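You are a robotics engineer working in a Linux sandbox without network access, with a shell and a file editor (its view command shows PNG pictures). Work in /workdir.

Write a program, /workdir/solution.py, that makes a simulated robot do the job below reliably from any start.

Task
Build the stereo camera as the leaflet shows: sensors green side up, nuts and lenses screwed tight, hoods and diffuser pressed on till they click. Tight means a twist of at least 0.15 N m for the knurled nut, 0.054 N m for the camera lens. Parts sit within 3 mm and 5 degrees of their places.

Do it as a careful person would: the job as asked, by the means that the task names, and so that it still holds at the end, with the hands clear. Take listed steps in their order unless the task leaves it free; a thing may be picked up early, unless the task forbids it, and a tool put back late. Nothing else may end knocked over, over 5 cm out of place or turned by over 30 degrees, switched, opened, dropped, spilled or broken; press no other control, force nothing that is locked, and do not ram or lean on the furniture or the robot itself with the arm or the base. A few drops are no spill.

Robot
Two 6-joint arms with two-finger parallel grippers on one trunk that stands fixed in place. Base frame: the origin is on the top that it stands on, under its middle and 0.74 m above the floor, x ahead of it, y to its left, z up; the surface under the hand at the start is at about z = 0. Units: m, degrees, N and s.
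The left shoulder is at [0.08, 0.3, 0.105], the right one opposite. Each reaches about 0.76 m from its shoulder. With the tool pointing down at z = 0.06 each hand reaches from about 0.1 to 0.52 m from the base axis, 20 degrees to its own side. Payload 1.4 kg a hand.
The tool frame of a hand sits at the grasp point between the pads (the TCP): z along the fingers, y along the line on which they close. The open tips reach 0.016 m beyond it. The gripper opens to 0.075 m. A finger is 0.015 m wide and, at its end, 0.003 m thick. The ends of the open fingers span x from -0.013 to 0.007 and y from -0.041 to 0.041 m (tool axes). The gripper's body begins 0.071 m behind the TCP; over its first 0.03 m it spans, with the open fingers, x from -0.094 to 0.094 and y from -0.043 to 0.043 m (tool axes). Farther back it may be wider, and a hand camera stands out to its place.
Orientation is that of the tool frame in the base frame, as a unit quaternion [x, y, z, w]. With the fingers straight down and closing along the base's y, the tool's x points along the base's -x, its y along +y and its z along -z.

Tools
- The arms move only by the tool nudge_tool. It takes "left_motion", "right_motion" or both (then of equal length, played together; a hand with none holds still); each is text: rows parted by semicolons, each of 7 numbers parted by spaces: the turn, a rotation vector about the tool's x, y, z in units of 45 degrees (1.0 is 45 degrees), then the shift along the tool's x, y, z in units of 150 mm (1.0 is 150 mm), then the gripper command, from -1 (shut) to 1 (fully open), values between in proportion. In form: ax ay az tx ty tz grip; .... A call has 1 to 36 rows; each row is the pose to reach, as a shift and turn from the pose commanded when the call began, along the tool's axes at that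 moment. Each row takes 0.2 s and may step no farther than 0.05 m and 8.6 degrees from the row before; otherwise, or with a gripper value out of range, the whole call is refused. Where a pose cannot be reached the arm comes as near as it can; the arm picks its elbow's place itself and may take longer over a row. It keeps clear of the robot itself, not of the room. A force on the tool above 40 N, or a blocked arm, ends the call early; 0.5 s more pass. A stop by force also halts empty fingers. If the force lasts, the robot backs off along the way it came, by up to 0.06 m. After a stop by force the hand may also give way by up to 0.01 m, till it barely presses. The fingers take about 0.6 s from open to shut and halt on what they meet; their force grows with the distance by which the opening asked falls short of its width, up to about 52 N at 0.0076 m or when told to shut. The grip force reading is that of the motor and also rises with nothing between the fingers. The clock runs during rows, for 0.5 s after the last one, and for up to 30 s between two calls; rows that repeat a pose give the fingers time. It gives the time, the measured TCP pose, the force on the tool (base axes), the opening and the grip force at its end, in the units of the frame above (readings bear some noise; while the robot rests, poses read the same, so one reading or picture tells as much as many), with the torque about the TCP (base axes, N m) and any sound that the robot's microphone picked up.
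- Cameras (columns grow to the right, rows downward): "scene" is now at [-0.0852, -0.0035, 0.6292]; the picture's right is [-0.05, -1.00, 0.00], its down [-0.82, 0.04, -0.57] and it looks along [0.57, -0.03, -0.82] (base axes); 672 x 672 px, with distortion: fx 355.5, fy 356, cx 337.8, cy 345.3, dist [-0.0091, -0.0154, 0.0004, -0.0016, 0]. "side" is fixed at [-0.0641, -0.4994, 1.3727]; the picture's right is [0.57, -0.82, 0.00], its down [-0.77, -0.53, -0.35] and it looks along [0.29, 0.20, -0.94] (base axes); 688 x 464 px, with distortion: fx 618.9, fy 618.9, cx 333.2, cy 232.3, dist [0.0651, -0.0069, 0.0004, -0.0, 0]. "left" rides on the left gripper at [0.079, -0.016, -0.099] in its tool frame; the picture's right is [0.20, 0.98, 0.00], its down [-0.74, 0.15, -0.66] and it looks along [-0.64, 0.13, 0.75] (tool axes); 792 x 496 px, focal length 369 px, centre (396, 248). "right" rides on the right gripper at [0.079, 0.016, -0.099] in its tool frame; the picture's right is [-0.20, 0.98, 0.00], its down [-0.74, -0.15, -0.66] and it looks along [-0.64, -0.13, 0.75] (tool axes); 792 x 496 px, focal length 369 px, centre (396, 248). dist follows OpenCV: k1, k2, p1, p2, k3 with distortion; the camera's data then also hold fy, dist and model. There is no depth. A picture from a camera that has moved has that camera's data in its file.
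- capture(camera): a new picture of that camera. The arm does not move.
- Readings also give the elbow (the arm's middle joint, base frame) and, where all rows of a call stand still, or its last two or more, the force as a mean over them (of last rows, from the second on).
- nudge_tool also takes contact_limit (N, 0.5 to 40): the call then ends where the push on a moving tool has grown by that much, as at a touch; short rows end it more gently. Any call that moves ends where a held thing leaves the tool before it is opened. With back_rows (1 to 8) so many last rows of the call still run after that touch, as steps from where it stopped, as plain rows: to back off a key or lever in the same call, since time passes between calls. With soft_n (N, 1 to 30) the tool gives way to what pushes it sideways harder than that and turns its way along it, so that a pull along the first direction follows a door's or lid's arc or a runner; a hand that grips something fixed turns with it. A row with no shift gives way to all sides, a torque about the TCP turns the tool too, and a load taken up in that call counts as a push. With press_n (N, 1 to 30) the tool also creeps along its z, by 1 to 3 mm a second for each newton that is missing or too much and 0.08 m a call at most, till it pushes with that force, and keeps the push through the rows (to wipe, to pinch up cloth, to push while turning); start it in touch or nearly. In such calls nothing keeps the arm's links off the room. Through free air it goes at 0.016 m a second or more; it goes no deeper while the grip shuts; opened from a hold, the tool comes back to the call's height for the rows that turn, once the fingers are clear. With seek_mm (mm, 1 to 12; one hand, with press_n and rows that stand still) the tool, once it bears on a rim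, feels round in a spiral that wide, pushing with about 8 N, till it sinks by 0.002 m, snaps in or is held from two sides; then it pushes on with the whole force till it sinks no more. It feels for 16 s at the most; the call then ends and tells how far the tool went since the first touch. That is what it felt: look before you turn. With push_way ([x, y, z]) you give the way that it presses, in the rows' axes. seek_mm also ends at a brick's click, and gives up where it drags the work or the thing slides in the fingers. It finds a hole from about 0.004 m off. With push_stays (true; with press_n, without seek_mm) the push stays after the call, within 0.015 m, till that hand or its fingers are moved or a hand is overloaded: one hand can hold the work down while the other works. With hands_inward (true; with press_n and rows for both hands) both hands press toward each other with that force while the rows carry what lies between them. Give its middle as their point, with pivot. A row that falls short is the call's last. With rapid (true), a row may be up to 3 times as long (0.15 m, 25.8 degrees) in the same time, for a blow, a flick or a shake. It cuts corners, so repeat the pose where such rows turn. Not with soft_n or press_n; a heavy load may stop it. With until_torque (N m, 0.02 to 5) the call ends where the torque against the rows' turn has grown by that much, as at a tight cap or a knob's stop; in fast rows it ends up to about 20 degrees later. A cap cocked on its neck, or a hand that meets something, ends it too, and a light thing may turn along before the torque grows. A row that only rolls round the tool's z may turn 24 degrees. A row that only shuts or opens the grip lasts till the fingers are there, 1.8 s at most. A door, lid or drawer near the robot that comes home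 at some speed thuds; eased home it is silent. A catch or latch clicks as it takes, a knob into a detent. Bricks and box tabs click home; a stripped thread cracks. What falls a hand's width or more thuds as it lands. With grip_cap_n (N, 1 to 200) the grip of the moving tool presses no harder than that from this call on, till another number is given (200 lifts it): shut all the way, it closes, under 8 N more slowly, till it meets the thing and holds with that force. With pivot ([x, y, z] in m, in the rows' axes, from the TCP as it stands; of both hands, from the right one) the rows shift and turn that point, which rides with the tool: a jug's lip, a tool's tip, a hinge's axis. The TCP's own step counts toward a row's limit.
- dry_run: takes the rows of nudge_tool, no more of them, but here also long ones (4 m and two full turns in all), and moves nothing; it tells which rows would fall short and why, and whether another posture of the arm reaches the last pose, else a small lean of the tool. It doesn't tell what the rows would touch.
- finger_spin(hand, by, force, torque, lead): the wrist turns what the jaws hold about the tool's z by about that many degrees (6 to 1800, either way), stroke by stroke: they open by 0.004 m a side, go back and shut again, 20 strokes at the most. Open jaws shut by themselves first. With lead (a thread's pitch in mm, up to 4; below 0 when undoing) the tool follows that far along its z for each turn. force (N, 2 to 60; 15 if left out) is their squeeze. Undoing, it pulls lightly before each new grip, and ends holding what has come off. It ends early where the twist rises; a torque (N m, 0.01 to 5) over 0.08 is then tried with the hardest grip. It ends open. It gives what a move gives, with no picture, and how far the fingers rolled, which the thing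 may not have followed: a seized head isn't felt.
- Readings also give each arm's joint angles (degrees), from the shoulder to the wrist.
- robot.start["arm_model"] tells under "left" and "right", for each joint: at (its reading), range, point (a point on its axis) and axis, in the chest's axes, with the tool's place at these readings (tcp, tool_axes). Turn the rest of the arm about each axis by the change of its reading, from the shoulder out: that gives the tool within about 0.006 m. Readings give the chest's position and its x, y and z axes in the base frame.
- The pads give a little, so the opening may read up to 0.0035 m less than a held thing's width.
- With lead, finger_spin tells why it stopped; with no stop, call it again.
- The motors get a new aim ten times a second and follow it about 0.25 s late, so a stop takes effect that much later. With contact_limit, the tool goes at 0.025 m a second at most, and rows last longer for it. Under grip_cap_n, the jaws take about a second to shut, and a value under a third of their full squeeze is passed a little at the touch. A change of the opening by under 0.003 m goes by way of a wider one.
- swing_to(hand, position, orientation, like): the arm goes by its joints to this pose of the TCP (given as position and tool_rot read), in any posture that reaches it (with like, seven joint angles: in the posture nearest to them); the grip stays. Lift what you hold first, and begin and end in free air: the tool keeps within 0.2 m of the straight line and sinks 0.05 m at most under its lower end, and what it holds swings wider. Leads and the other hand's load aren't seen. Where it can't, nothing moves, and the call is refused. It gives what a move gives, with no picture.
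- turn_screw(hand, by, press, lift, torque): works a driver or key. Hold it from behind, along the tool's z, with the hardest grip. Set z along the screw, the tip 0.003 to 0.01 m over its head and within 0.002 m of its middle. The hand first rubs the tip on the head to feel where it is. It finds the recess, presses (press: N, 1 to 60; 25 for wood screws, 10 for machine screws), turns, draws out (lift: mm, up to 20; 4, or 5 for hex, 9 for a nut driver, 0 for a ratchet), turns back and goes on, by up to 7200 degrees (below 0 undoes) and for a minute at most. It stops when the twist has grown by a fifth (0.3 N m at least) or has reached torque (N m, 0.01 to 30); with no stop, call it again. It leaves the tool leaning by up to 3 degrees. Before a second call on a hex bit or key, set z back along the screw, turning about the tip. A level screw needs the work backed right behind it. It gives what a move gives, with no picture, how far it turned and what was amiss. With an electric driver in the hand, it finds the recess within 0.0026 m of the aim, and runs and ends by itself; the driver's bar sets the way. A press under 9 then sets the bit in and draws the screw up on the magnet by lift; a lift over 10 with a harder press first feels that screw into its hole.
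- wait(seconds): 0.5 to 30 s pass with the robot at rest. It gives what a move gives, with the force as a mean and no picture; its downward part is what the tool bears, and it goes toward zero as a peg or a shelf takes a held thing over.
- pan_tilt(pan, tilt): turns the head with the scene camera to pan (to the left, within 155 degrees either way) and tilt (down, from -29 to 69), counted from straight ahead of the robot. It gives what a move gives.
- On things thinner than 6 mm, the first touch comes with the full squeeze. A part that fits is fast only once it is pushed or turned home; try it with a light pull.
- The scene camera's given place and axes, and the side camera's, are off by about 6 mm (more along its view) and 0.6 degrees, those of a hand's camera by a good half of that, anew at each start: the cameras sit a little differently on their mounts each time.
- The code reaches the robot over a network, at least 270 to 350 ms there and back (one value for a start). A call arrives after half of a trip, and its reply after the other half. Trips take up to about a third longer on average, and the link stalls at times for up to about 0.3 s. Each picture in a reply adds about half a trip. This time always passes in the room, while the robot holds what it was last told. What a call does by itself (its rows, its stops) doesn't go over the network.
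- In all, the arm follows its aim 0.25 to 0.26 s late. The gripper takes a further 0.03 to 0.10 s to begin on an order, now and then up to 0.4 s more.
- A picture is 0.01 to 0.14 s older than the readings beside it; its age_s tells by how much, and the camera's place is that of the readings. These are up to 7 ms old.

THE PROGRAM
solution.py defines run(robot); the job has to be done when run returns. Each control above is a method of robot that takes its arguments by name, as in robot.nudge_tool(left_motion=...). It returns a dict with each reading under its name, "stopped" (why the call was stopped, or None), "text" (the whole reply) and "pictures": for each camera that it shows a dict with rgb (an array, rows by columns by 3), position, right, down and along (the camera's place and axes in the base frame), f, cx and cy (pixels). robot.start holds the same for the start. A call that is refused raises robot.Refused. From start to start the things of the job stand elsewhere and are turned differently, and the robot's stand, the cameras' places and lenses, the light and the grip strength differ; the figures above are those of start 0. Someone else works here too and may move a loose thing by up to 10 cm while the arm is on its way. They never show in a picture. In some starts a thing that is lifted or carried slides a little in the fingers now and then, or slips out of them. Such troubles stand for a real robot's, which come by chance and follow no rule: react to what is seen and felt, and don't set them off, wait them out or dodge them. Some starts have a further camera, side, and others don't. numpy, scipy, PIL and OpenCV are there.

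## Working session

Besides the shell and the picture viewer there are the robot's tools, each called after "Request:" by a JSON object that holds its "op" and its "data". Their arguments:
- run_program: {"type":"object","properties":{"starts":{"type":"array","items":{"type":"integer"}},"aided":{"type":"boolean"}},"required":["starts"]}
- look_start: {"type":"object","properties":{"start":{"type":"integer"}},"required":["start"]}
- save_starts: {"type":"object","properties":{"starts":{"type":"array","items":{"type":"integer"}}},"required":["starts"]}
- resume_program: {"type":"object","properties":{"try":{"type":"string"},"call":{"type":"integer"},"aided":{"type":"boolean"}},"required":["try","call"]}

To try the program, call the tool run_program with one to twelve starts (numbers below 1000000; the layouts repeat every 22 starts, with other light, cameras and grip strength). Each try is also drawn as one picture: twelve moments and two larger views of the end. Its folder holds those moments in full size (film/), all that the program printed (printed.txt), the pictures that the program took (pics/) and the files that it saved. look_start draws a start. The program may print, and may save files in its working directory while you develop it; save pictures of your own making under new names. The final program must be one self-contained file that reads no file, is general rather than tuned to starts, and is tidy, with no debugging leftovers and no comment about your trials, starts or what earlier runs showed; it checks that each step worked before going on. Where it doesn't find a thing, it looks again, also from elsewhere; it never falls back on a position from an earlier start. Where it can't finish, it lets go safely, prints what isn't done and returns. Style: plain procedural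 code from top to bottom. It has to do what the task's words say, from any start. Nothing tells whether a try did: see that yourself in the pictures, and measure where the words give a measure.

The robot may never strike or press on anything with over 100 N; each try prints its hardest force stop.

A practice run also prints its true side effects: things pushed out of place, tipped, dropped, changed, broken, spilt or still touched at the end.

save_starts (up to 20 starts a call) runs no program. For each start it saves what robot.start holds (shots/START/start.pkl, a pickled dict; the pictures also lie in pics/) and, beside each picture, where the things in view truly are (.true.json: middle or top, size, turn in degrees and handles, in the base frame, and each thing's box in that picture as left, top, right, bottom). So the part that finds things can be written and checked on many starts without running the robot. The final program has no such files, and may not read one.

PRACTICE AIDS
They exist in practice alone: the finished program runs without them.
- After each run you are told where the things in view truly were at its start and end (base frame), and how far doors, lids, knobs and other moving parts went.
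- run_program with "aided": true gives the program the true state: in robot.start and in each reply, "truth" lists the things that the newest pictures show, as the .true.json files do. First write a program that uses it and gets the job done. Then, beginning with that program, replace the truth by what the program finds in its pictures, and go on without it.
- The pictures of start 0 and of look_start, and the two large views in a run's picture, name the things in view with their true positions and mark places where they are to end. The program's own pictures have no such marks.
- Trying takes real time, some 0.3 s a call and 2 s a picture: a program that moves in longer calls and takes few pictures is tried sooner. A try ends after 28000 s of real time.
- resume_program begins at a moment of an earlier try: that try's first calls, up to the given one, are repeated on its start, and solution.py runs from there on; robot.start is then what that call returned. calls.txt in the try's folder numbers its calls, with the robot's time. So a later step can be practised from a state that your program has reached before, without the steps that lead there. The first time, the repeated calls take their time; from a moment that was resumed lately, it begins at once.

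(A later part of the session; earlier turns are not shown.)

View /workdir/view/c.png

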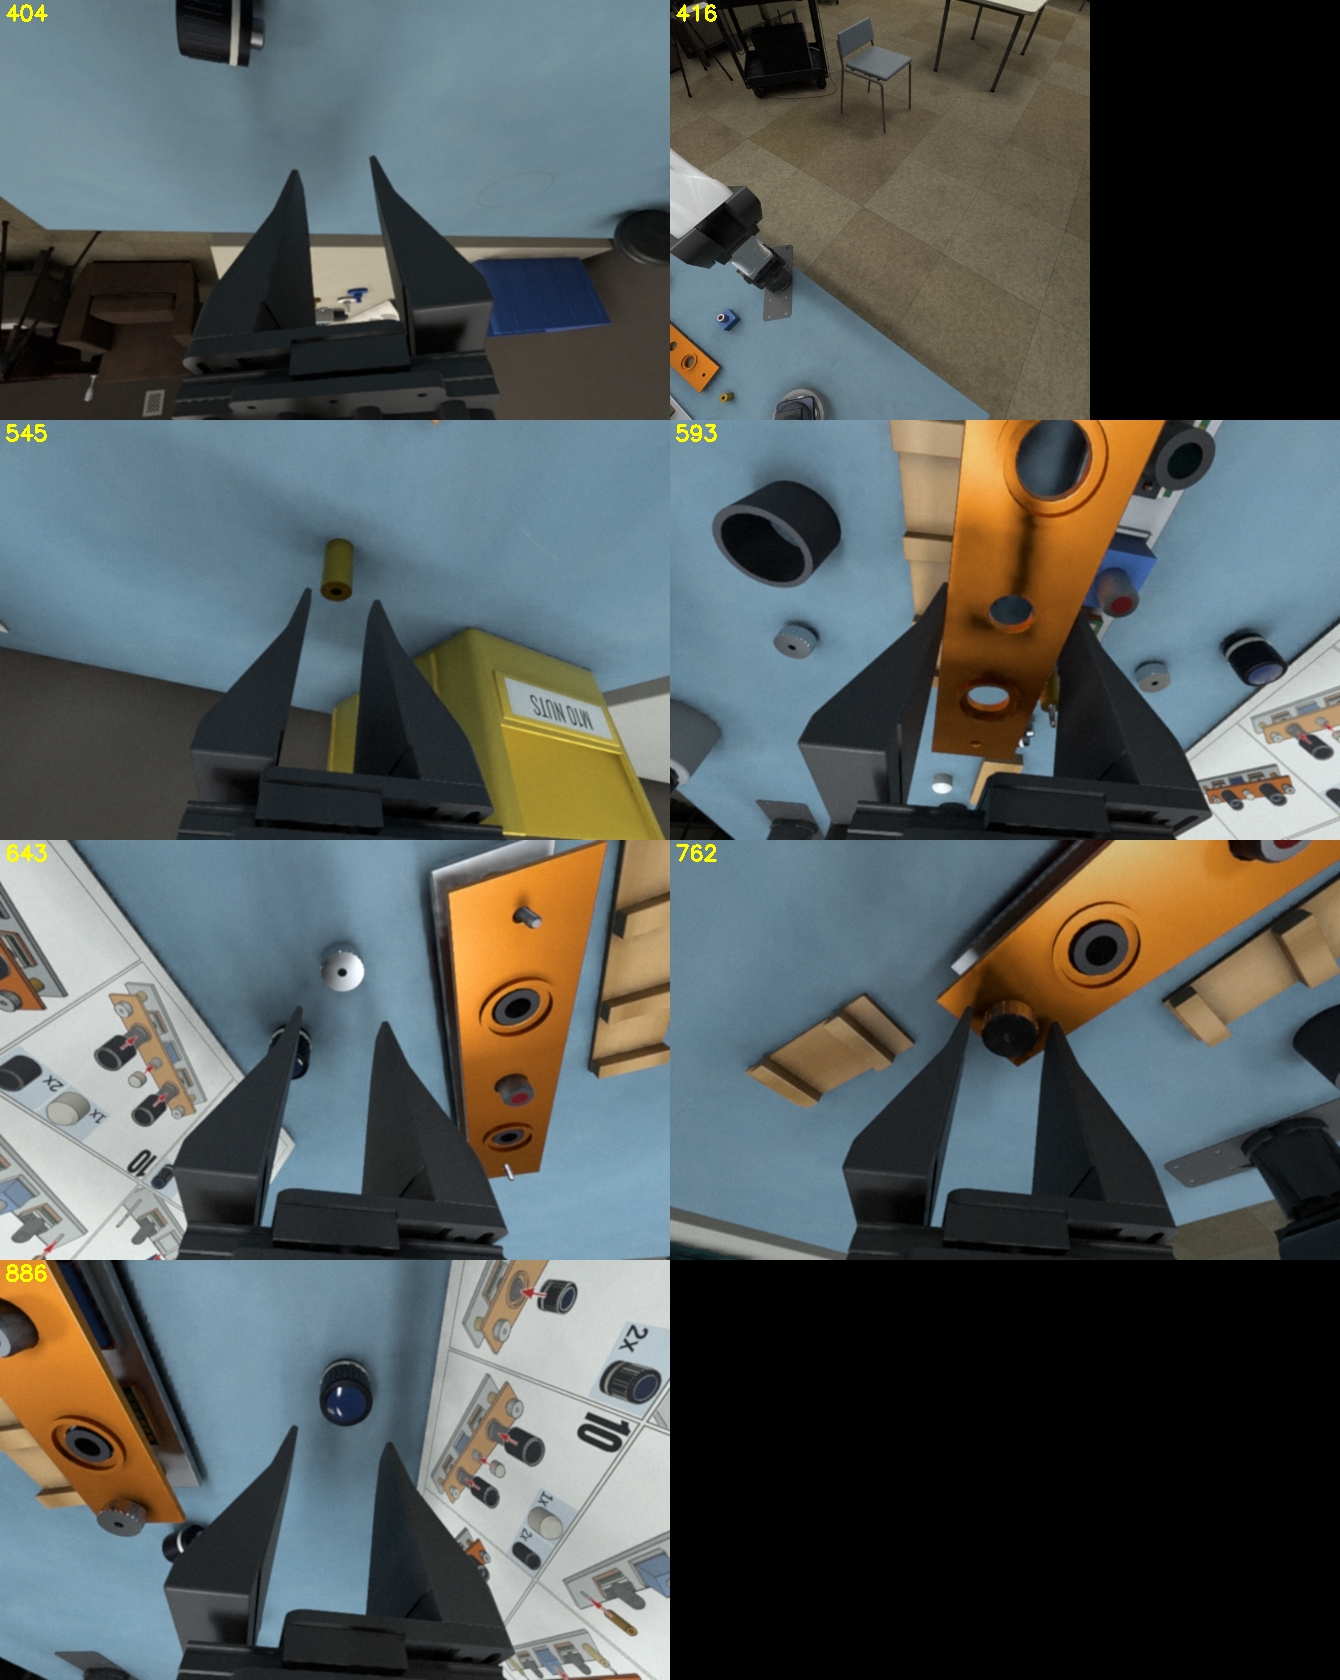

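```bash
cd /workdir; wc -l src/*.py; cat src/a_base.py src/b_parts.py
```

```text
  206 src/a_base.py
  108 src/b_parts.py
  206 src/c_edges.py
  109 src/d_motion.py
  127 src/e_views.py
  226 src/f_detect.py
  242 src/g_space.py
  255 src/h_survey.py
  135 src/i_plan.py
  122 src/j_handle.py
  295 src/l_build.py
 2031 total
"""Builds the stereo camera from its loose parts with two arms.

Lengths are in mm and angles in radians, except where the robot is spoken to.
Poses are 4 x 4 matrices. A part's frame has its origin in the middle of its
underside, z up and x along its long side.
"""
import math
import re
from contextlib import suppress
from types import SimpleNamespace as Record

import cv2
import numpy as np
from scipy.spatial.transform import Rotation

DEG = np.pi / 180
UP = np.array([0.0, 0, 1])


class Setback(Exception):
    """Something did not go as planned, and the step has to be tried again."""


class NoWay(Setback):
    """The arm cannot get where it was meant to go."""


# ---------------------------------------------------------------- poses

def pose(x=0.0, y=0.0, z=0.0, yaw=0.0):
    c, s = np.cos(yaw), np.sin(yaw)
    return np.array([[c, -s, 0, x], [s, c, 0, y], [0, 0, 1, z], [0, 0, 0, 1.0]])


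def frame(rotation, position):
    T = np.eye(4)
    T[:3, :3], T[:3, 3] = rotation, position
    return T


def inverse(T):
    return frame(T[:3, :3].T, -T[:3, :3].T @ T[:3, 3])


def turn(vector):
    return cv2.Rodrigues(np.array(vector, float))[0]


def about(axis, angle):
    """The rotation about the x, y or z axis (0, 1, 2)."""
    R, i, j = np.eye(3), (axis + 1) % 3, (axis + 2) % 3
    R[i, i] = R[j, j] = math.cos(angle)
    R[j, i] = math.sin(angle)
    R[i, j] = -R[j, i]
    return R


def twist(v):
    """The pose for a shift v[:3] and a rotation vector v[3:]."""
    return frame(turn(v[3:]), v[:3])


def untwist(T):
    return np.r_[T[:3, 3], Rotation.from_matrix(T[:3, :3]).as_rotvec()]


def apply(T, points):
    return np.asarray(points, float) @ T[:3, :3].T + T[:3, 3]


def yaw_of(T):
    return np.arctan2(T[1, 0], T[0, 0])


def wrap(angle, period=2 * np.pi):
    return (angle + period / 2) % period - period / 2


def length(v):
    return np.linalg.norm(v, axis=-1)


def apart(A, B):
    """Distance and angle between two poses."""
    cosine = (np.sum(A[:3, :3] * B[:3, :3]) - 1) / 2
    return length(A[:3, 3] - B[:3, 3]), np.arccos(np.clip(cosine, -1, 1))


def raised(T, height):
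    return pose(z=height) @ T


# ---------------------------------------------------------------- the arms

SIDE = {"left": 1, "right": -1}
DOWN = np.diag([-1.0, 1, -1, 1])
UPPER_ARM, FOREARM, WRIST_DROP = 264.0, np.array([245.0, 0, 60]), 74.0
WRIST_TO_TCP = np.array([44.0, 0, 166.3])
JOINT_RANGE = DEG * np.array([[-145, -85, -64, -176, -86, -116], [145, 115, 83, -3, 86, 116]])
TIP = 15.5  # the fingertips, beyond the TCP
ARM_ERROR = np.r_[np.full(6, 2 * DEG), np.full(4, 0.4 * DEG), 5, 5, 4, np.full(3, 0.6 * DEG)]


def arm_base(hand):
    return np.array([60.0, 300.0 * SIDE[hand], 105.0])


def chain(hand, q):
    """The tool's pose, and a point on and the direction of each joint's axis."""
    yawed = about(2, q[0])
    upper, fore, wrist = (yawed @ about(1, a) for a in np.cumsum(q[1:4]))
    rolled = wrist @ about(0, q[4])
    tool = rolled @ about(2, q[5]) @ DOWN[:3, :3]
    points = np.cumsum([arm_base(hand), 20 * yawed[:, 0], UPPER_ARM * upper[:, 2],
                        fore @ FOREARM, -WRIST_DROP * wrist[:, 2], (0, 0, 0)], axis=0)
    axes = np.array([(0, 0, 1), *[yawed[:, 1]] * 3, wrist[:, 0], rolled[:, 2]])
    return frame(tool, points[5] + tool @ WRIST_TO_TCP), points, axes


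def joints_for(hand, T):
    """Joint angles that put the tool at T; where the arm is too short, the elbow's is out of its range."""
    d = T[:3, 3] - T[:3, :3] @ WRIST_TO_TCP - arm_base(hand)
    yaw = np.arctan2(d[1], d[0])
    M = about(2, -yaw) @ T[:3, :3] @ DOWN[:3, :3]
    pitch = np.arctan2(M[0, 2], M[2, 2])
    x = np.hypot(d[0], d[1]) - 20 + WRIST_DROP * np.sin(pitch)
    z = d[2] + WRIST_DROP * np.cos(pitch)
    span = np.hypot(x, z)
    cosine = (UPPER_ARM ** 2 + span ** 2 - FOREARM @ FOREARM) / (2 * UPPER_ARM * span)
    upper = np.arctan2(x, z) - np.arccos(min(cosine, 1))
    fore = np.arctan2(FOREARM[2], FOREARM[0]) - np.arctan2(z - UPPER_ARM * np.cos(upper),
                                                           x - UPPER_ARM * np.sin(upper))
    return np.array([yaw, upper, fore - upper, pitch - fore,
                     -np.arcsin(np.clip(M[1, 2], -1, 1)), np.arctan2(M[1, 0], M[1, 1])])


def slack(q):
    """How far the nearest joint is from the end of its range."""
    return np.minimum(q - JOINT_RANGE[0], JOINT_RANGE[1] - q).min()


def gravity_load(hand, q):
    """Torque of the arm's weight (N m) on the four joints that bear it."""
    T, points, axes = chain(hand, q)
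    middles = np.array([*(points[1:4] + points[2:5]) / 2, points[4],
                        points[4] + T[:3, :3] @ (10, 0, 70)])
    weights = np.triu(np.tile([1.3, 1.0, 0.45, 0.35, 0.7], (4, 1))) * 0.00981
    levers = weights @ middles - weights.sum(1)[:, None] * points[1:5]
    return axes[1:5, 1] * levers[:, 0] - axes[1:5, 0] * levers[:, 1]


def true_chain(arm, q, load):
    """chain() with the arm's errors: joint offsets, sag under load and its base's place."""
    T, points, axes = chain(arm.hand, q + arm.error[:6] + np.r_[0, arm.error[6:10] * load, 0])
    home = pose(*arm_base(arm.hand))
    base = home @ twist(arm.error[10:]) @ inverse(home)
    return base @ T, apply(base, points), axes @ base[:3, :3].T


def true_pose(arm, reading):
    q = joints_for(arm.hand, reading)
    return true_chain(arm, q, gravity_load(arm.hand, q))[0]


def reading_for(arm, T):
    """What the tool reads when it truly is at T."""
    reading = T
    for _ in range(3):
        if joints_for(arm.hand, reading)[2] < -75 * DEG:
            break
        reading = reading @ inverse(true_pose(arm, reading)) @ T
    return reading


def joints_at(arm, T):
    """What the joints read when the tool truly is at T."""
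    return joints_for(arm.hand, reading_for(arm, T))


def tool_down(x, y, z, yaw, pitch=0.0):
    """Fingers down, leaning forward by pitch; at yaw 0 the hand's camera looks along +x."""
    return pose(x, y, z, yaw) @ twist((0, 0, 0, 0, -pitch, 0)) @ DOWN


def beads(a, b, count, radius):
    return np.c_[np.linspace(a, b, count), np.full(count, radius)]


def arm_balls(hand, q):
    """Balls (x, y, z, radius) round an arm's links, from its foot to its hand's motor."""
    T, points, axes = chain(hand, q)
    forearm = about(2, q[0]) @ about(1, q[1] + q[2])
    return np.vstack([beads(arm_base(hand) - (0, 0, 70), points[1], 2, 48), beads(points[1], points[2], 7, 45)[1:],
                      beads(points[2] + 60 * forearm[:, 2], points[3], 7, 42),
                      beads(points[4] + 45 * axes[4], points[4], 2, 38), (*apply(T, (-44, 0, -120)), 35)])


def robot_balls(hand, q, opening=75):
    """Balls round an arm and its hand."""
    finger = (-70, 0, -70, 38), (-20, 0, -65, 38), (-12, 5, -25, 27), (0, 0, 2, 16)
    balls = np.array([(86, 0, -106, 30), (35, 0, -115, 22)]
                     + [(x, side * (opening / 2 + y), z, r) for side in (-1, 1) for x, y, z, r in finger])
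    return np.vstack([arm_balls(hand, q), np.c_[apply(chain(hand, q)[0], balls[:, :3]), balls[:, 3]]])


MAST = np.vstack([(0, 0, 10, 56), (0, 0, 45, 45), beads((-10, 0, 75), (-150, 0, 540), 20, 27)])


# ---------------------------------------------------------------- the parts

# Colours, as ranges of brightness, redness and greenness (logarithms, against the table's).
ANY = None
COLOURS = {
    "table": [(-0.6, 0.35, -0.06, 0.07, -0.03, 0.03)],
    "steel": [(-0.9, 1.3, 0.17, 0.42, -0.1, 0.0)],
    "mirror": [(-0.9, -0.25, -0.05, 0.3, -0.07, 0.02)],
    "dark": [(-3, -0.8, -0.2, 0.35, -0.14, 0.05), (-0.8, -0.4, 0.12, 0.3, -0.1, 0.0)],
    "hole": [(-3, 0.1, -0.2, 0.6, -0.2, 0.1)],
    "white": [(0.25, 1.3, 0.25, 0.5, -0.07, 0.01)],
    "shade": [(-0.5, 0.7, 0.15, 0.5, -0.07, 0.01)],
    "paper": [(0.1, 0.9, 0.28, 0.45, -0.07, 0.0)],
    "green": [(-1.1, 0.3, -0.25, 0.5, 0.1, 0.7)],
    "teal": [(-0.6, 0.3, -0.85, -0.1, 0.15, 0.55), (0.5, 1.0, 0.0, 0.4, -0.07, 0.2)],
    "blue": [(-1.3, 0.1, -0.8, -0.25, -0.11, 0.02)],
    "glass": [(-1.4, -0.3, -0.6, -0.12, -0.2, -0.07)],
    "brass": [(-1.3, 0.8, 0.45, 1.9, 0.08, 0.45)],
    "gleam": [(-1.3, 0.8, 0.45, 1.9, 0.08, 0.45), (0.3, 1.3, 0.2, 0.9, -0.07, 0.2)],
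    "orange": [(-1.0, 0.3, 1.35, 2.4, 0.0, 0.35)],
    "wood": [(-1.2, 0.4, 0.5, 1.3, -0.05, 0.1)],
    "wall": [(-1.1, -0.65, 0.36, 0.52, -0.07, -0.01)],
}


def box(x, y, z0, z1, half_x, half_y, top, side=None):
    return Record(kind="box", x=x, y=y, z0=z0, z1=z1, a=half_x, b=half_y, top=top, side=side or top)


def rod(x, y, z0, z1, radius, top, side=None):
    return Record(kind="rod", x=x, y=y, z0=z0, z1=z1, a=radius, b=radius, top=top, side=side or top)


def disc(x, z, radius, colour):
    return rod(x, 0, z, z, radius, colour)


def square(z, half, colour):
    return box(0, 0, z, z, half, half, colour)


def kind_of(name, colour, shape, rest=0.0, period=None):
    """rest is the height at which such a part lies ready, period the turn that maps it onto itself."""
    return Record(name=name, colour=colour, shape=shape, rest=rest, period=period,
                  height=max(e.z1 for e in shape), width=2 * max(e.b for e in shape),
                  radius=max(np.hypot(e.a, e.b) if e.kind == "box" else e.a for e in shape))


KINDS = {k.name: k for k in [
    kind_of("back plate", "steel",
            [box(0, 0, 1, 7.4, 125.3, 27.1, "steel"), square(10.2, 17.4, "steel"), square(12.8, 19, "steel"),
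             *[rod(x, 0, 8, 28, 1.4, "steel") for x in (-75, -45, 45, 75)],
             *[rod(x, 0, 8, 54, 2.4, "steel") for x in (-108, 108)]], period=np.pi),
    kind_of("sensor board", "green",
            [box(0, 0, 0.4, 7.6, 19.9, 17.9, "green", ANY), box(0, 0, 8, 8, 5.5, 4.5, ANY),
             disc(-15, 7.7, 1.9, ANY), disc(15, 7.7, 1.9, ANY)], period=np.pi),
    kind_of("light filter", "white",
            [box(0, 0, 0.3, 3.6, 20, 12, "white", ANY), disc(0, 4, 7.9, "teal"),
             disc(-15, 3.8, 1.9, ANY), disc(15, 3.8, 1.9, ANY)], rest=14, period=np.pi),
    kind_of("lens holder", "dark",
            [box(0, 0, 0.3, 3.6, 19.9, 6.9, "dark"), disc(-15, 3.7, 2, "dark"), disc(15, 3.7, 2, "dark"),
             rod(0, 0, 0, 23.9, 10.45, "dark"), disc(0, 24, 6.2, "dark")], period=np.pi),
    kind_of("projector", "blue",
            [box(0, 0, 0.7, 25.9, 17, 17, "blue"), rod(0, 0, 25.9, 44.9, 8.9, ANY),
             disc(0, 46, 7.95, ANY), disc(0, 46, 5, ANY)], period=np.pi / 2),
    kind_of("spacer", "brass", [rod(0, 0, 0, 29, 7.9, "gleam", "brass"), disc(0, 29, 2.8, ANY)]),
    kind_of("front plate", "orange",
            [box(0, 0, 0.1, 4.9, 125.8, 27.8, "orange"), disc(0, 5, 9.9, ANY),
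             *[e for s in (-1, 1) for e in (disc(108 * s, 5, 3, ANY), rod(60 * s, 0, 5, 9, 17.95, "orange"),
                                            disc(60 * s, 9.1, 15.3, ANY))]], rest=14, period=np.pi),
    kind_of("nut", "steel", [rod(0, 0, 5.1, 15, 12, "steel", "mirror"), disc(0, 15, 2.65, "hole")]),
    kind_of("lens", "dark", [rod(0, 0, 13.9, 32.6, 13.5, "dark"), rod(0, 0, 10.2, 13.9, 13.6, ANY),
                             rod(0, 0, 6, 10, 12.2, "dark"), rod(0, 0, 0, 6, 6, ANY), disc(0, 33, 10.1, "glass")]),
    kind_of("hood", "dark", [rod(0, 0, 0.2, 36, 21.45, "dark"), disc(0, 36, 18, ANY)]),
    kind_of("diffuser", "white", [rod(0, 0, 0, 12.2, 12.1, "white", "shade")]),
]}


def step_of(name, places, home, entry, tip, holds, fix=None, stop=0.0, tight=None, squeeze=None):
    """A step of the leaflet.

    places: along the back plate; home, entry: the height of the part's underside when it is home and when
    it first meets the work; tip: the fingertips' height on the part; holds: (yaw, width); stop: how far above
    home it stops by itself; tight: N m as read at the wrist; squeeze: N while it is turned.
    """
    return Record(kind=KINDS[name], places=places, home=home, lift=entry - home, tip=tip, holds=holds,
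                  fix=fix, stop=stop, tight=tight, squeeze=squeeze)


STEPS = [
    step_of("sensor board", (-60, 60), 8, 28, 1.5, [(0, 36), (90, 40)]),
    step_of("light filter", (-60, 60), 16, 28, 0.8, [(0, 24), (90, 40)]),
    step_of("lens holder", (-60, 60), 20, 28, 10, [(0, 21), (45, 21), (90, 21), (135, 21)]),
    step_of("projector", (0,), 8, 12, 12, [(0, 34)]),
    step_of("spacer", (-108, 108), 8, 54, 12, [(0, 16)]),
    step_of("front plate", (0,), 37, 54, -3, [(0, 55.6)]),
    step_of("nut", (-108, 108), 42, 54, 6, [(0, 24)], "screw", stop=5.6, tight=0.26, squeeze=40),
    step_of("lens", (-60, 60), 37.7, 44, 17, [(0, 28)], "screw", stop=3.2, tight=0.15, squeeze=25),
    step_of("hood", (-60, 60), 42, 71, 14, [(0, 42.8)], "click", stop=2),
    step_of("diffuser", (0,), 46, 54, 3, [(0, 24.2)], "click", stop=2),
]
ARM_FEET = [box(60, y, 0, 8, 37, 101, ANY) for y in (-300, 300)]


def shifted(shape, x, z):
    return [Record(**{**vars(e), "x": e.x + x, "z0": e.z0 + z, "z1": e.z1 + z}) for e in shape]
```

```bash
cd /workdir; cat src/c_edges.py src/d_motion.py
```

```text
# ---------------------------------------------------------------- fitting shapes to pictures

# The outline of the finger on the +y side, in tool axes, counted from its pad.
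FINGER = np.array([(6.41, 23.47, -50.25), (6.52, 7.54, -12.58), (6.35, 2.7, 15.07),
                   (5.04, 0.3, 15.51), (-6.63, -0.33, 12.81), (-49.33, 2.16, -35.04)])


def project(view, points):
    """Pixels and depths of points."""
    X = apply(view.inverse, points)
    depth = np.maximum(X[..., 2], 1.0)
    return X[..., :2] / depth[..., None] * view.f + view.centre, depth


def place_camera(view, T):
    view.pose, view.inverse = T, inverse(T)


def on_level(view, pixels, z):
    """Where the rays through pixels meet the height z."""
    rays = (np.asarray(pixels, float) - view.centre) / view.f
    rays = np.concatenate([rays, np.ones_like(rays[..., :1])], -1) @ view.pose[:3, :3].T
    eye = view.pose[:3, 3]
    return eye + rays * ((z - eye[2]) / np.minimum(rays[..., 2:], -1e-3))


def segment(a, b, step):
    a, b = np.array(a, float), np.array(b, float)
    count = max(3, int(length(b - a) / step))
    along = (np.arange(count)[:, None] + 0.5) / count
    return np.hstack([a + along * (b - a), np.tile((b - a) / length(b - a), (count, 1))])


def outline(shape, eye, step):
    """Points on a shape's edges and contours as seen from eye, each with its tangent."""
    out = []
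    for e in shape:
        levels = {e.z0, e.z1}
        if e.kind == "box":
            corners = [(e.x + i * e.a, e.y + j * e.b) for i, j in ((-1, -1), (1, -1), (1, 1), (-1, 1))]
            out += [segment((*corners[i - 1], z), (*corners[i], z), step) for i in range(4) for z in levels]
            uprights = corners
        else:
            angles = np.linspace(0, 2 * np.pi, max(10, int(2 * np.pi * e.a / step)), endpoint=False)
            c, s, o = np.cos(angles), np.sin(angles), 0 * angles
            if e.a > 2.6 or e.z0 == e.z1:
                out += [np.c_[e.x + e.a * c, e.y + e.a * s, o + z, -s, c, o] for z in levels]
            toward = np.arctan2(eye[1] - e.y, eye[0] - e.x)
            aside = np.arccos(min(1, e.a / np.hypot(eye[0] - e.x, eye[1] - e.y)))
            uprights = [(e.x + e.a * np.cos(a), e.y + e.a * np.sin(a)) for a in (toward - aside, toward + aside)]
        if e.z1 - e.z0 > 7:
            out += [segment((*p, e.z0), (*p, e.z1), step) for p in uprights]
    return np.vstack(out)


def hidden(shape, eye, points, grow=-0.15):
    """Which points lie behind the solids of a shape."""
    out = np.zeros(len(points), bool)
    d = eye - points + 1e-9
    for e in shape:
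        if e.z0 == e.z1:
            continue
        offset = points[:, :2] - (e.x, e.y)
        spans = [((e.z0 - grow - points[:, 2]) / d[:, 2], (e.z1 + grow - points[:, 2]) / d[:, 2])]
        if e.kind == "box":
            spans += [((-h - grow - offset[:, i]) / d[:, i], (h + grow - offset[:, i]) / d[:, i])
                      for i, h in enumerate((e.a, e.b))]
        else:
            A, B = (d[:, :2] ** 2).sum(1), (offset * d[:, :2]).sum(1)
            root = np.sqrt(np.maximum(B * B - A * ((offset ** 2).sum(1) - (e.a + grow) ** 2), 0))
            spans.append(((-B - root) / A, (-B + root) / A))
        spans = np.sort(spans, axis=1)
        out |= np.minimum(spans[:, 1].min(0), 1) > np.maximum(spans[:, 0].max(0), 0)
    return out


def in_picture(view, pixels):
    """Which pixels lie in the picture and are not covered by the robot."""
    rows, columns = view.covered.shape
    u, v = np.round(pixels).astype(int).T
    inside = (u > 3) & (u < columns - 4) & (v > 3) & (v < rows - 4)
    return inside & ~view.covered[np.clip(v, 0, rows - 1), np.clip(u, 0, columns - 1)]


def with_normals(view, T, edges):
    pixels = project(view, apply(T, edges[:, :3]))[0]
    tangents = project(view, apply(T, edges[:, :3] + 0.1 * edges[:, 3:]))[0] - pixels
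    return edges[:, :3], pixels, tangents[:, ::-1] * (-1, 1) / (length(tangents)[:, None] + 1e-9)


def visible_edges(view, shape, T, others=(), spacing=4.0):
    """The visible edge points of a shape at T: in its own frame, as pixels, and their normals."""
    eye = view.pose[:3, 3]
    own_eye = apply(inverse(T), eye)
    edges = outline(shape, own_eye, spacing * max(project(view, T[:3, 3])[1], 120) / view.f)
    pixels, depth = project(view, apply(T, edges[:, :3]))
    edges = edges[in_picture(view, pixels) & (depth > 30)]
    edges = edges[~hidden(shape, own_eye, edges[:, :3])]
    for other, U in others:
        edges = edges[~hidden(other, apply(inverse(U), eye), apply(inverse(U) @ T, edges[:, :3]))]
    return with_normals(view, T, edges)


def nearest_edges(view, pixels, normals, reach):
    """For each pixel: how far along its normal the picture has an edge, and how clear it is."""
    steps = np.arange(-reach - 1.5, reach + 1.6, 0.5)
    profile = 0
    for aside in (-1.2, 0, 1.2):
        at = ((pixels + aside * normals[:, ::-1] * (-1, 1))[:, None]
              + steps[:, None] * normals[:, None]).astype(np.float32)
        profile = profile + cv2.remap(view.smooth, at, None, cv2.INTER_LINEAR,
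                                      borderMode=cv2.BORDER_REPLICATE) / 3
    slope, steps = length(profile[:, 2:] - profile[:, :-2]), steps[2:-2]
    before, here, after = slope[:, :-2], slope[:, 1:-1], slope[:, 2:]
    merit = ((here >= before) & (here > after)) * np.minimum(here, 20) * np.exp(-(steps / reach) ** 2)
    best = np.arange(len(pixels)), merit.argmax(1)
    a, b, c = before[best], here[best], after[best]
    found = merit[best] > 0
    return (found * (steps[best[1]] + 0.25 * (a - c) / np.minimum(a - 2 * b + c, -1e-6)),
            found * np.clip((b - 2) / 6, 0, 1))


def pixel_slopes(view, T, points):
    """How the pixels of points change with a twist of their frame T (N x 2 x 6)."""
    X = apply(view.inverse @ T, points)
    J = np.zeros((len(X), 2, 3))
    J[:, 0, 0] = J[:, 1, 1] = view.f / X[:, 2]
    J[:, :, 2] = -view.f * X[:, :2] / X[:, 2:] ** 2
    J = J @ (view.inverse @ T)[:3, :3]
    return np.concatenate([J, np.cross(points[:, None], J)], axis=2)


def best_shift(view, pixels, normals, reach):
    """The shift within reach that lays most of the edge points on edges of the picture."""
    corner = np.floor(pixels.min(0)).astype(int) - reach - 2
    size = np.ceil(pixels.max(0)).astype(int) + reach + 3 - corner
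    patch = cv2.warpAffine(view.smooth, np.float32([[1, 0, -corner[0]], [0, 1, -corner[1]]]),
                           tuple(size), borderMode=cv2.BORDER_REPLICATE)
    gx, gy = cv2.Sobel(patch, -1, 1, 0) / 8, cv2.Sobel(patch, -1, 0, 1) / 8
    xx, xy, yy = (gx * gx).sum(2), (gx * gy).sum(2), (gy * gy).sum(2)
    bins = np.round(np.arctan2(normals[:, 1], normals[:, 0]) / np.pi * 8).astype(int) % 8
    score = np.zeros((2 * reach + 1, 2 * reach + 1), np.float32)
    for k in set(bins):
        c, s = np.cos(k * np.pi / 8), np.sin(k * np.pi / 8)
        across = c * c * xx + 2 * c * s * xy + s * s * yy
        strength = np.clip(np.sqrt(np.maximum(2 * across - xx - yy, 0)) / 7, 0, 1).astype(np.float32)
        strength = cv2.GaussianBlur(strength, (0, 0), 1.2)
        for u, v in np.round(pixels[bins == k]).astype(int) - corner - reach:
            score += strength[v:v + 2 * reach + 1, u:u + 2 * reach + 1]
    v, u = np.unravel_index(score.argmax(), score.shape)
    return np.array([u - reach, v - reach]), score.max() / len(pixels)


def fit_edges(view, edges_at, T, sigma, search=0, reaches=(4, 3, 2, 2, 1.5)):
    """Moves T, by about sigma in its own axes, till the edges_at(T) lie on the picture's.

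    Returns the pose, the share of the edges that was found, and the pose's covariance.
    """
    prior, start = np.diag(1 / np.square(sigma)), T
    support, covariance = 0.0, np.diag(np.square(sigma))
    for reach in ([None] if search else []) + list(reaches):
        points, pixels, normals = edges_at(T)
        if len(points) < 12:
            return start, 0.0, covariance
        if reach is None:
            offsets, clear = normals @ best_shift(view, pixels, normals, search)[0], np.ones(len(points))
        else:
            offsets, clear = nearest_edges(view, pixels, normals, reach)
        J = np.einsum("ni,nij->nj", normals, pixel_slopes(view, T, points))
        step, drift = np.zeros(6), untwist(inverse(start) @ T)
        for _ in range(4):
            weights = clear / (1 + ((offsets - J @ step) / (0.35 * (reach or 99))) ** 2)
            weights = weights * 6 * min(1, 40 / len(points))
            covariance = np.linalg.inv(J.T @ (J * weights[:, None]) + prior)
            step = covariance @ (J.T @ (weights * offsets) - prior @ drift)
        T = T @ twist(step)
        support = np.mean((np.abs(offsets - J @ step) < 1.0) & (clear > 0.25))
    return T, support, covariance


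def fit_shape(view, shape, T, sigma, others=(), **options):
    return fit_edges(view, lambda U: visible_edges(view, shape, U, others), T, sigma, **options)


def finger_points(opening, side):
    return (FINGER + (0, opening / 2, 0)) * (1, side, 1)


def finger_edges(view, opening, T):
    lines = [finger_points(opening, side) for side in (-1, 1)]
    edges = np.vstack([segment(a, b, 1.2) for line in lines for a, b in zip(line, line[1:])])
    return with_normals(view, T, edges[edges[:, 2] > -25])


def gripper_mask(view, tool, opening):
    """The pixels that a hand's own gripper covers in its camera."""
    mask = np.zeros(view.smooth.shape[:2], np.uint8)
    body = [(x, y, z) for x in (-45, 15) for y in (-50, 50) for z in (-85, -68)]
    fingers = [np.vstack([finger_points(opening, side), [(x, side * (opening / 2 + 27), -64) for x in (-50, 7)]])
               for side in (-1, 1)]
    for points in (body, *fingers):
        corners = project(view, apply(tool, points))[0]
        cv2.fillConvexPoly(mask, cv2.convexHull(np.round(corners).astype(np.int32)), 1)
    return cv2.dilate(mask, np.ones((7, 7), np.uint8)) > 0


# ---------------------------------------------------------------- moving

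def note(world, reply):
    """Keeps the readings of a reply."""
    for hand, arm in world.arms.items():
        arm.reading = frame(Rotation.from_quat(reply[hand + "_tool_rot"]).as_matrix(),
                            1000 * np.array(reply[hand + "_position"]))
        arm.joints = list(reply[hand + "_joint angles"])
        arm.opening = 1000 * reply[hand + "_opening"]
        arm.force = np.array(reply[hand + "_ft_force"])
        arm.torque = np.array(reply[hand + "_wrist_torque"])
    world.clicks += "snap" in str(reply.get("heard"))
    return reply


def tool_pose(arm):
    return true_pose(arm, arm.reading)


def straight(A, B, step=40.0, angle=7.5 * DEG):
    """Poses on the straight way from A to B, without A."""
    distance, turned = apart(A, B)
    count = max(1, int(np.ceil(max(distance / step, turned / angle))))
    rotation = untwist(inverse(A) @ B)[3:]
    return [frame(A[:3, :3] @ turn(rotation * t), A[:3, 3] + t * (B[:3, 3] - A[:3, 3]))
            for t in np.arange(1, count + 1) / count]


def motion(arm, commands):
    """The robot's rows for commanded poses."""
    rows, last = [], np.zeros(3)
    for T in commands:
        shift, rotation = np.split(untwist(inverse(arm.command) @ T), 2)
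        last = rotation if length(rotation - last) < np.pi else rotation * (1 - 2 * np.pi / length(rotation))
        rows.append(" ".join(f"{v:.6f}" for v in (*last / (45 * DEG), *shift / 150, arm.grip)))
    return {arm.hand + "_motion": "; ".join(rows)}


def admits(world, arm, commands):
    """How many of these poses the robot says that it can pass without meeting itself."""
    some = np.unique(np.linspace(len(commands) - 1, 0, 36).round().astype(int))
    text = world.robot.dry_run(**motion(arm, [commands[k] for k in some]))["text"]
    meeting = re.search(r"row (\d+): the arm would meet", text)
    return some[int(meeting[1]) - 1] if meeting else len(commands)


def play(world, arm, commands, opening=None, step=40.0, **options):
    """Moves the tool through commanded poses, by at most step a row. False if it was stopped."""
    if opening is not None:
        arm.grip = np.clip(opening / 37.5 - 1, -1, 1)
    angle = (22 if options.get("rapid") else 8) * DEG
    poses = [T for A, B in zip([arm.command, *commands], commands) for T in straight(A, B, step, angle)]
    for first in range(0, len(poses), 36):
        reply = note(world, world.robot.nudge_tool(**motion(arm, poses[first:first + 36]), **options))
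        stopped = bool(reply["stopped"]) or any("out of reach" in key for key in reply)
        arm.command = poses[first:first + 36][-1]
        if stopped:
            for either in world.arms.values():
                either.command, either.aim_is_exact = either.reading, False
        if arm.load and (arm.opening < arm.load.width - 6 or "left the tool" in str(reply["stopped"])):
            world.lost, arm.load = Record(arm=arm, pose=tool_pose(arm) @ arm.load.pose), None
            play(world, arm, [arm.command] * 3)
            raise Setback("the part left the fingers")
        if stopped:
            return False
    return True


def follow(world, arm, poses, **options):
    """Moves the tool through true poses."""
    if not play(world, arm, [reading_for(arm, T) for T in poses], **options):
        raise Setback("the arm was stopped on its way")


def settle(world, arm, goal, within=0.6, tries=3):
    """Shakes off the joints' friction till the fingertips stand over where they do at the goal."""
    command, wanted = arm.command, reading_for(arm, goal)
    for attempt in range(tries):
        if length((apply(arm.reading, (0, 0, TIP)) - apply(wanted, (0, 0, TIP)))[:2]) < within:
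            break
        lack = untwist(inverse(arm.reading) @ wanted) * (1 + 0.4 * attempt)
        play(world, arm, [command @ twist(lack)] * 2 + [command])


def set_opening(world, arm, opening, **options):
    play(world, arm, [arm.command], opening, **options)


def take_aim(world, arm, T):
    """Makes T, which lies close by, the commanded pose. After a stop, readings tell that pose only roughly."""
    arm.command, arm.aim_is_exact = T, True
    note(world, world.robot.swing_to(hand=arm.hand, position=list(T[:3, 3] / 1000), like=arm.joints,
                                     orientation=list(Rotation.from_matrix(T[:3, :3]).as_quat())))


def leaned(hand, T, angle):
    """T leaned forward about the TCP, away from the arm's base."""
    out = (T[:3, 3] - T[:3, :3] @ WRIST_TO_TCP - arm_base(hand))[:2]
    return frame(turn(angle * np.r_[out[1], -out[0], 0] / length(out)) @ T[:3, :3], T[:3, 3])


def within_reach(arm, T):
    """T, leaned forward as little as lets the arm get there; None if that does not help."""
    for angle in np.arange(0, 36, 3) * DEG:
        if slack(joints_at(arm, leaned(arm.hand, T, angle))) > 0:
            return leaned(arm.hand, T, angle)
    return None
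```

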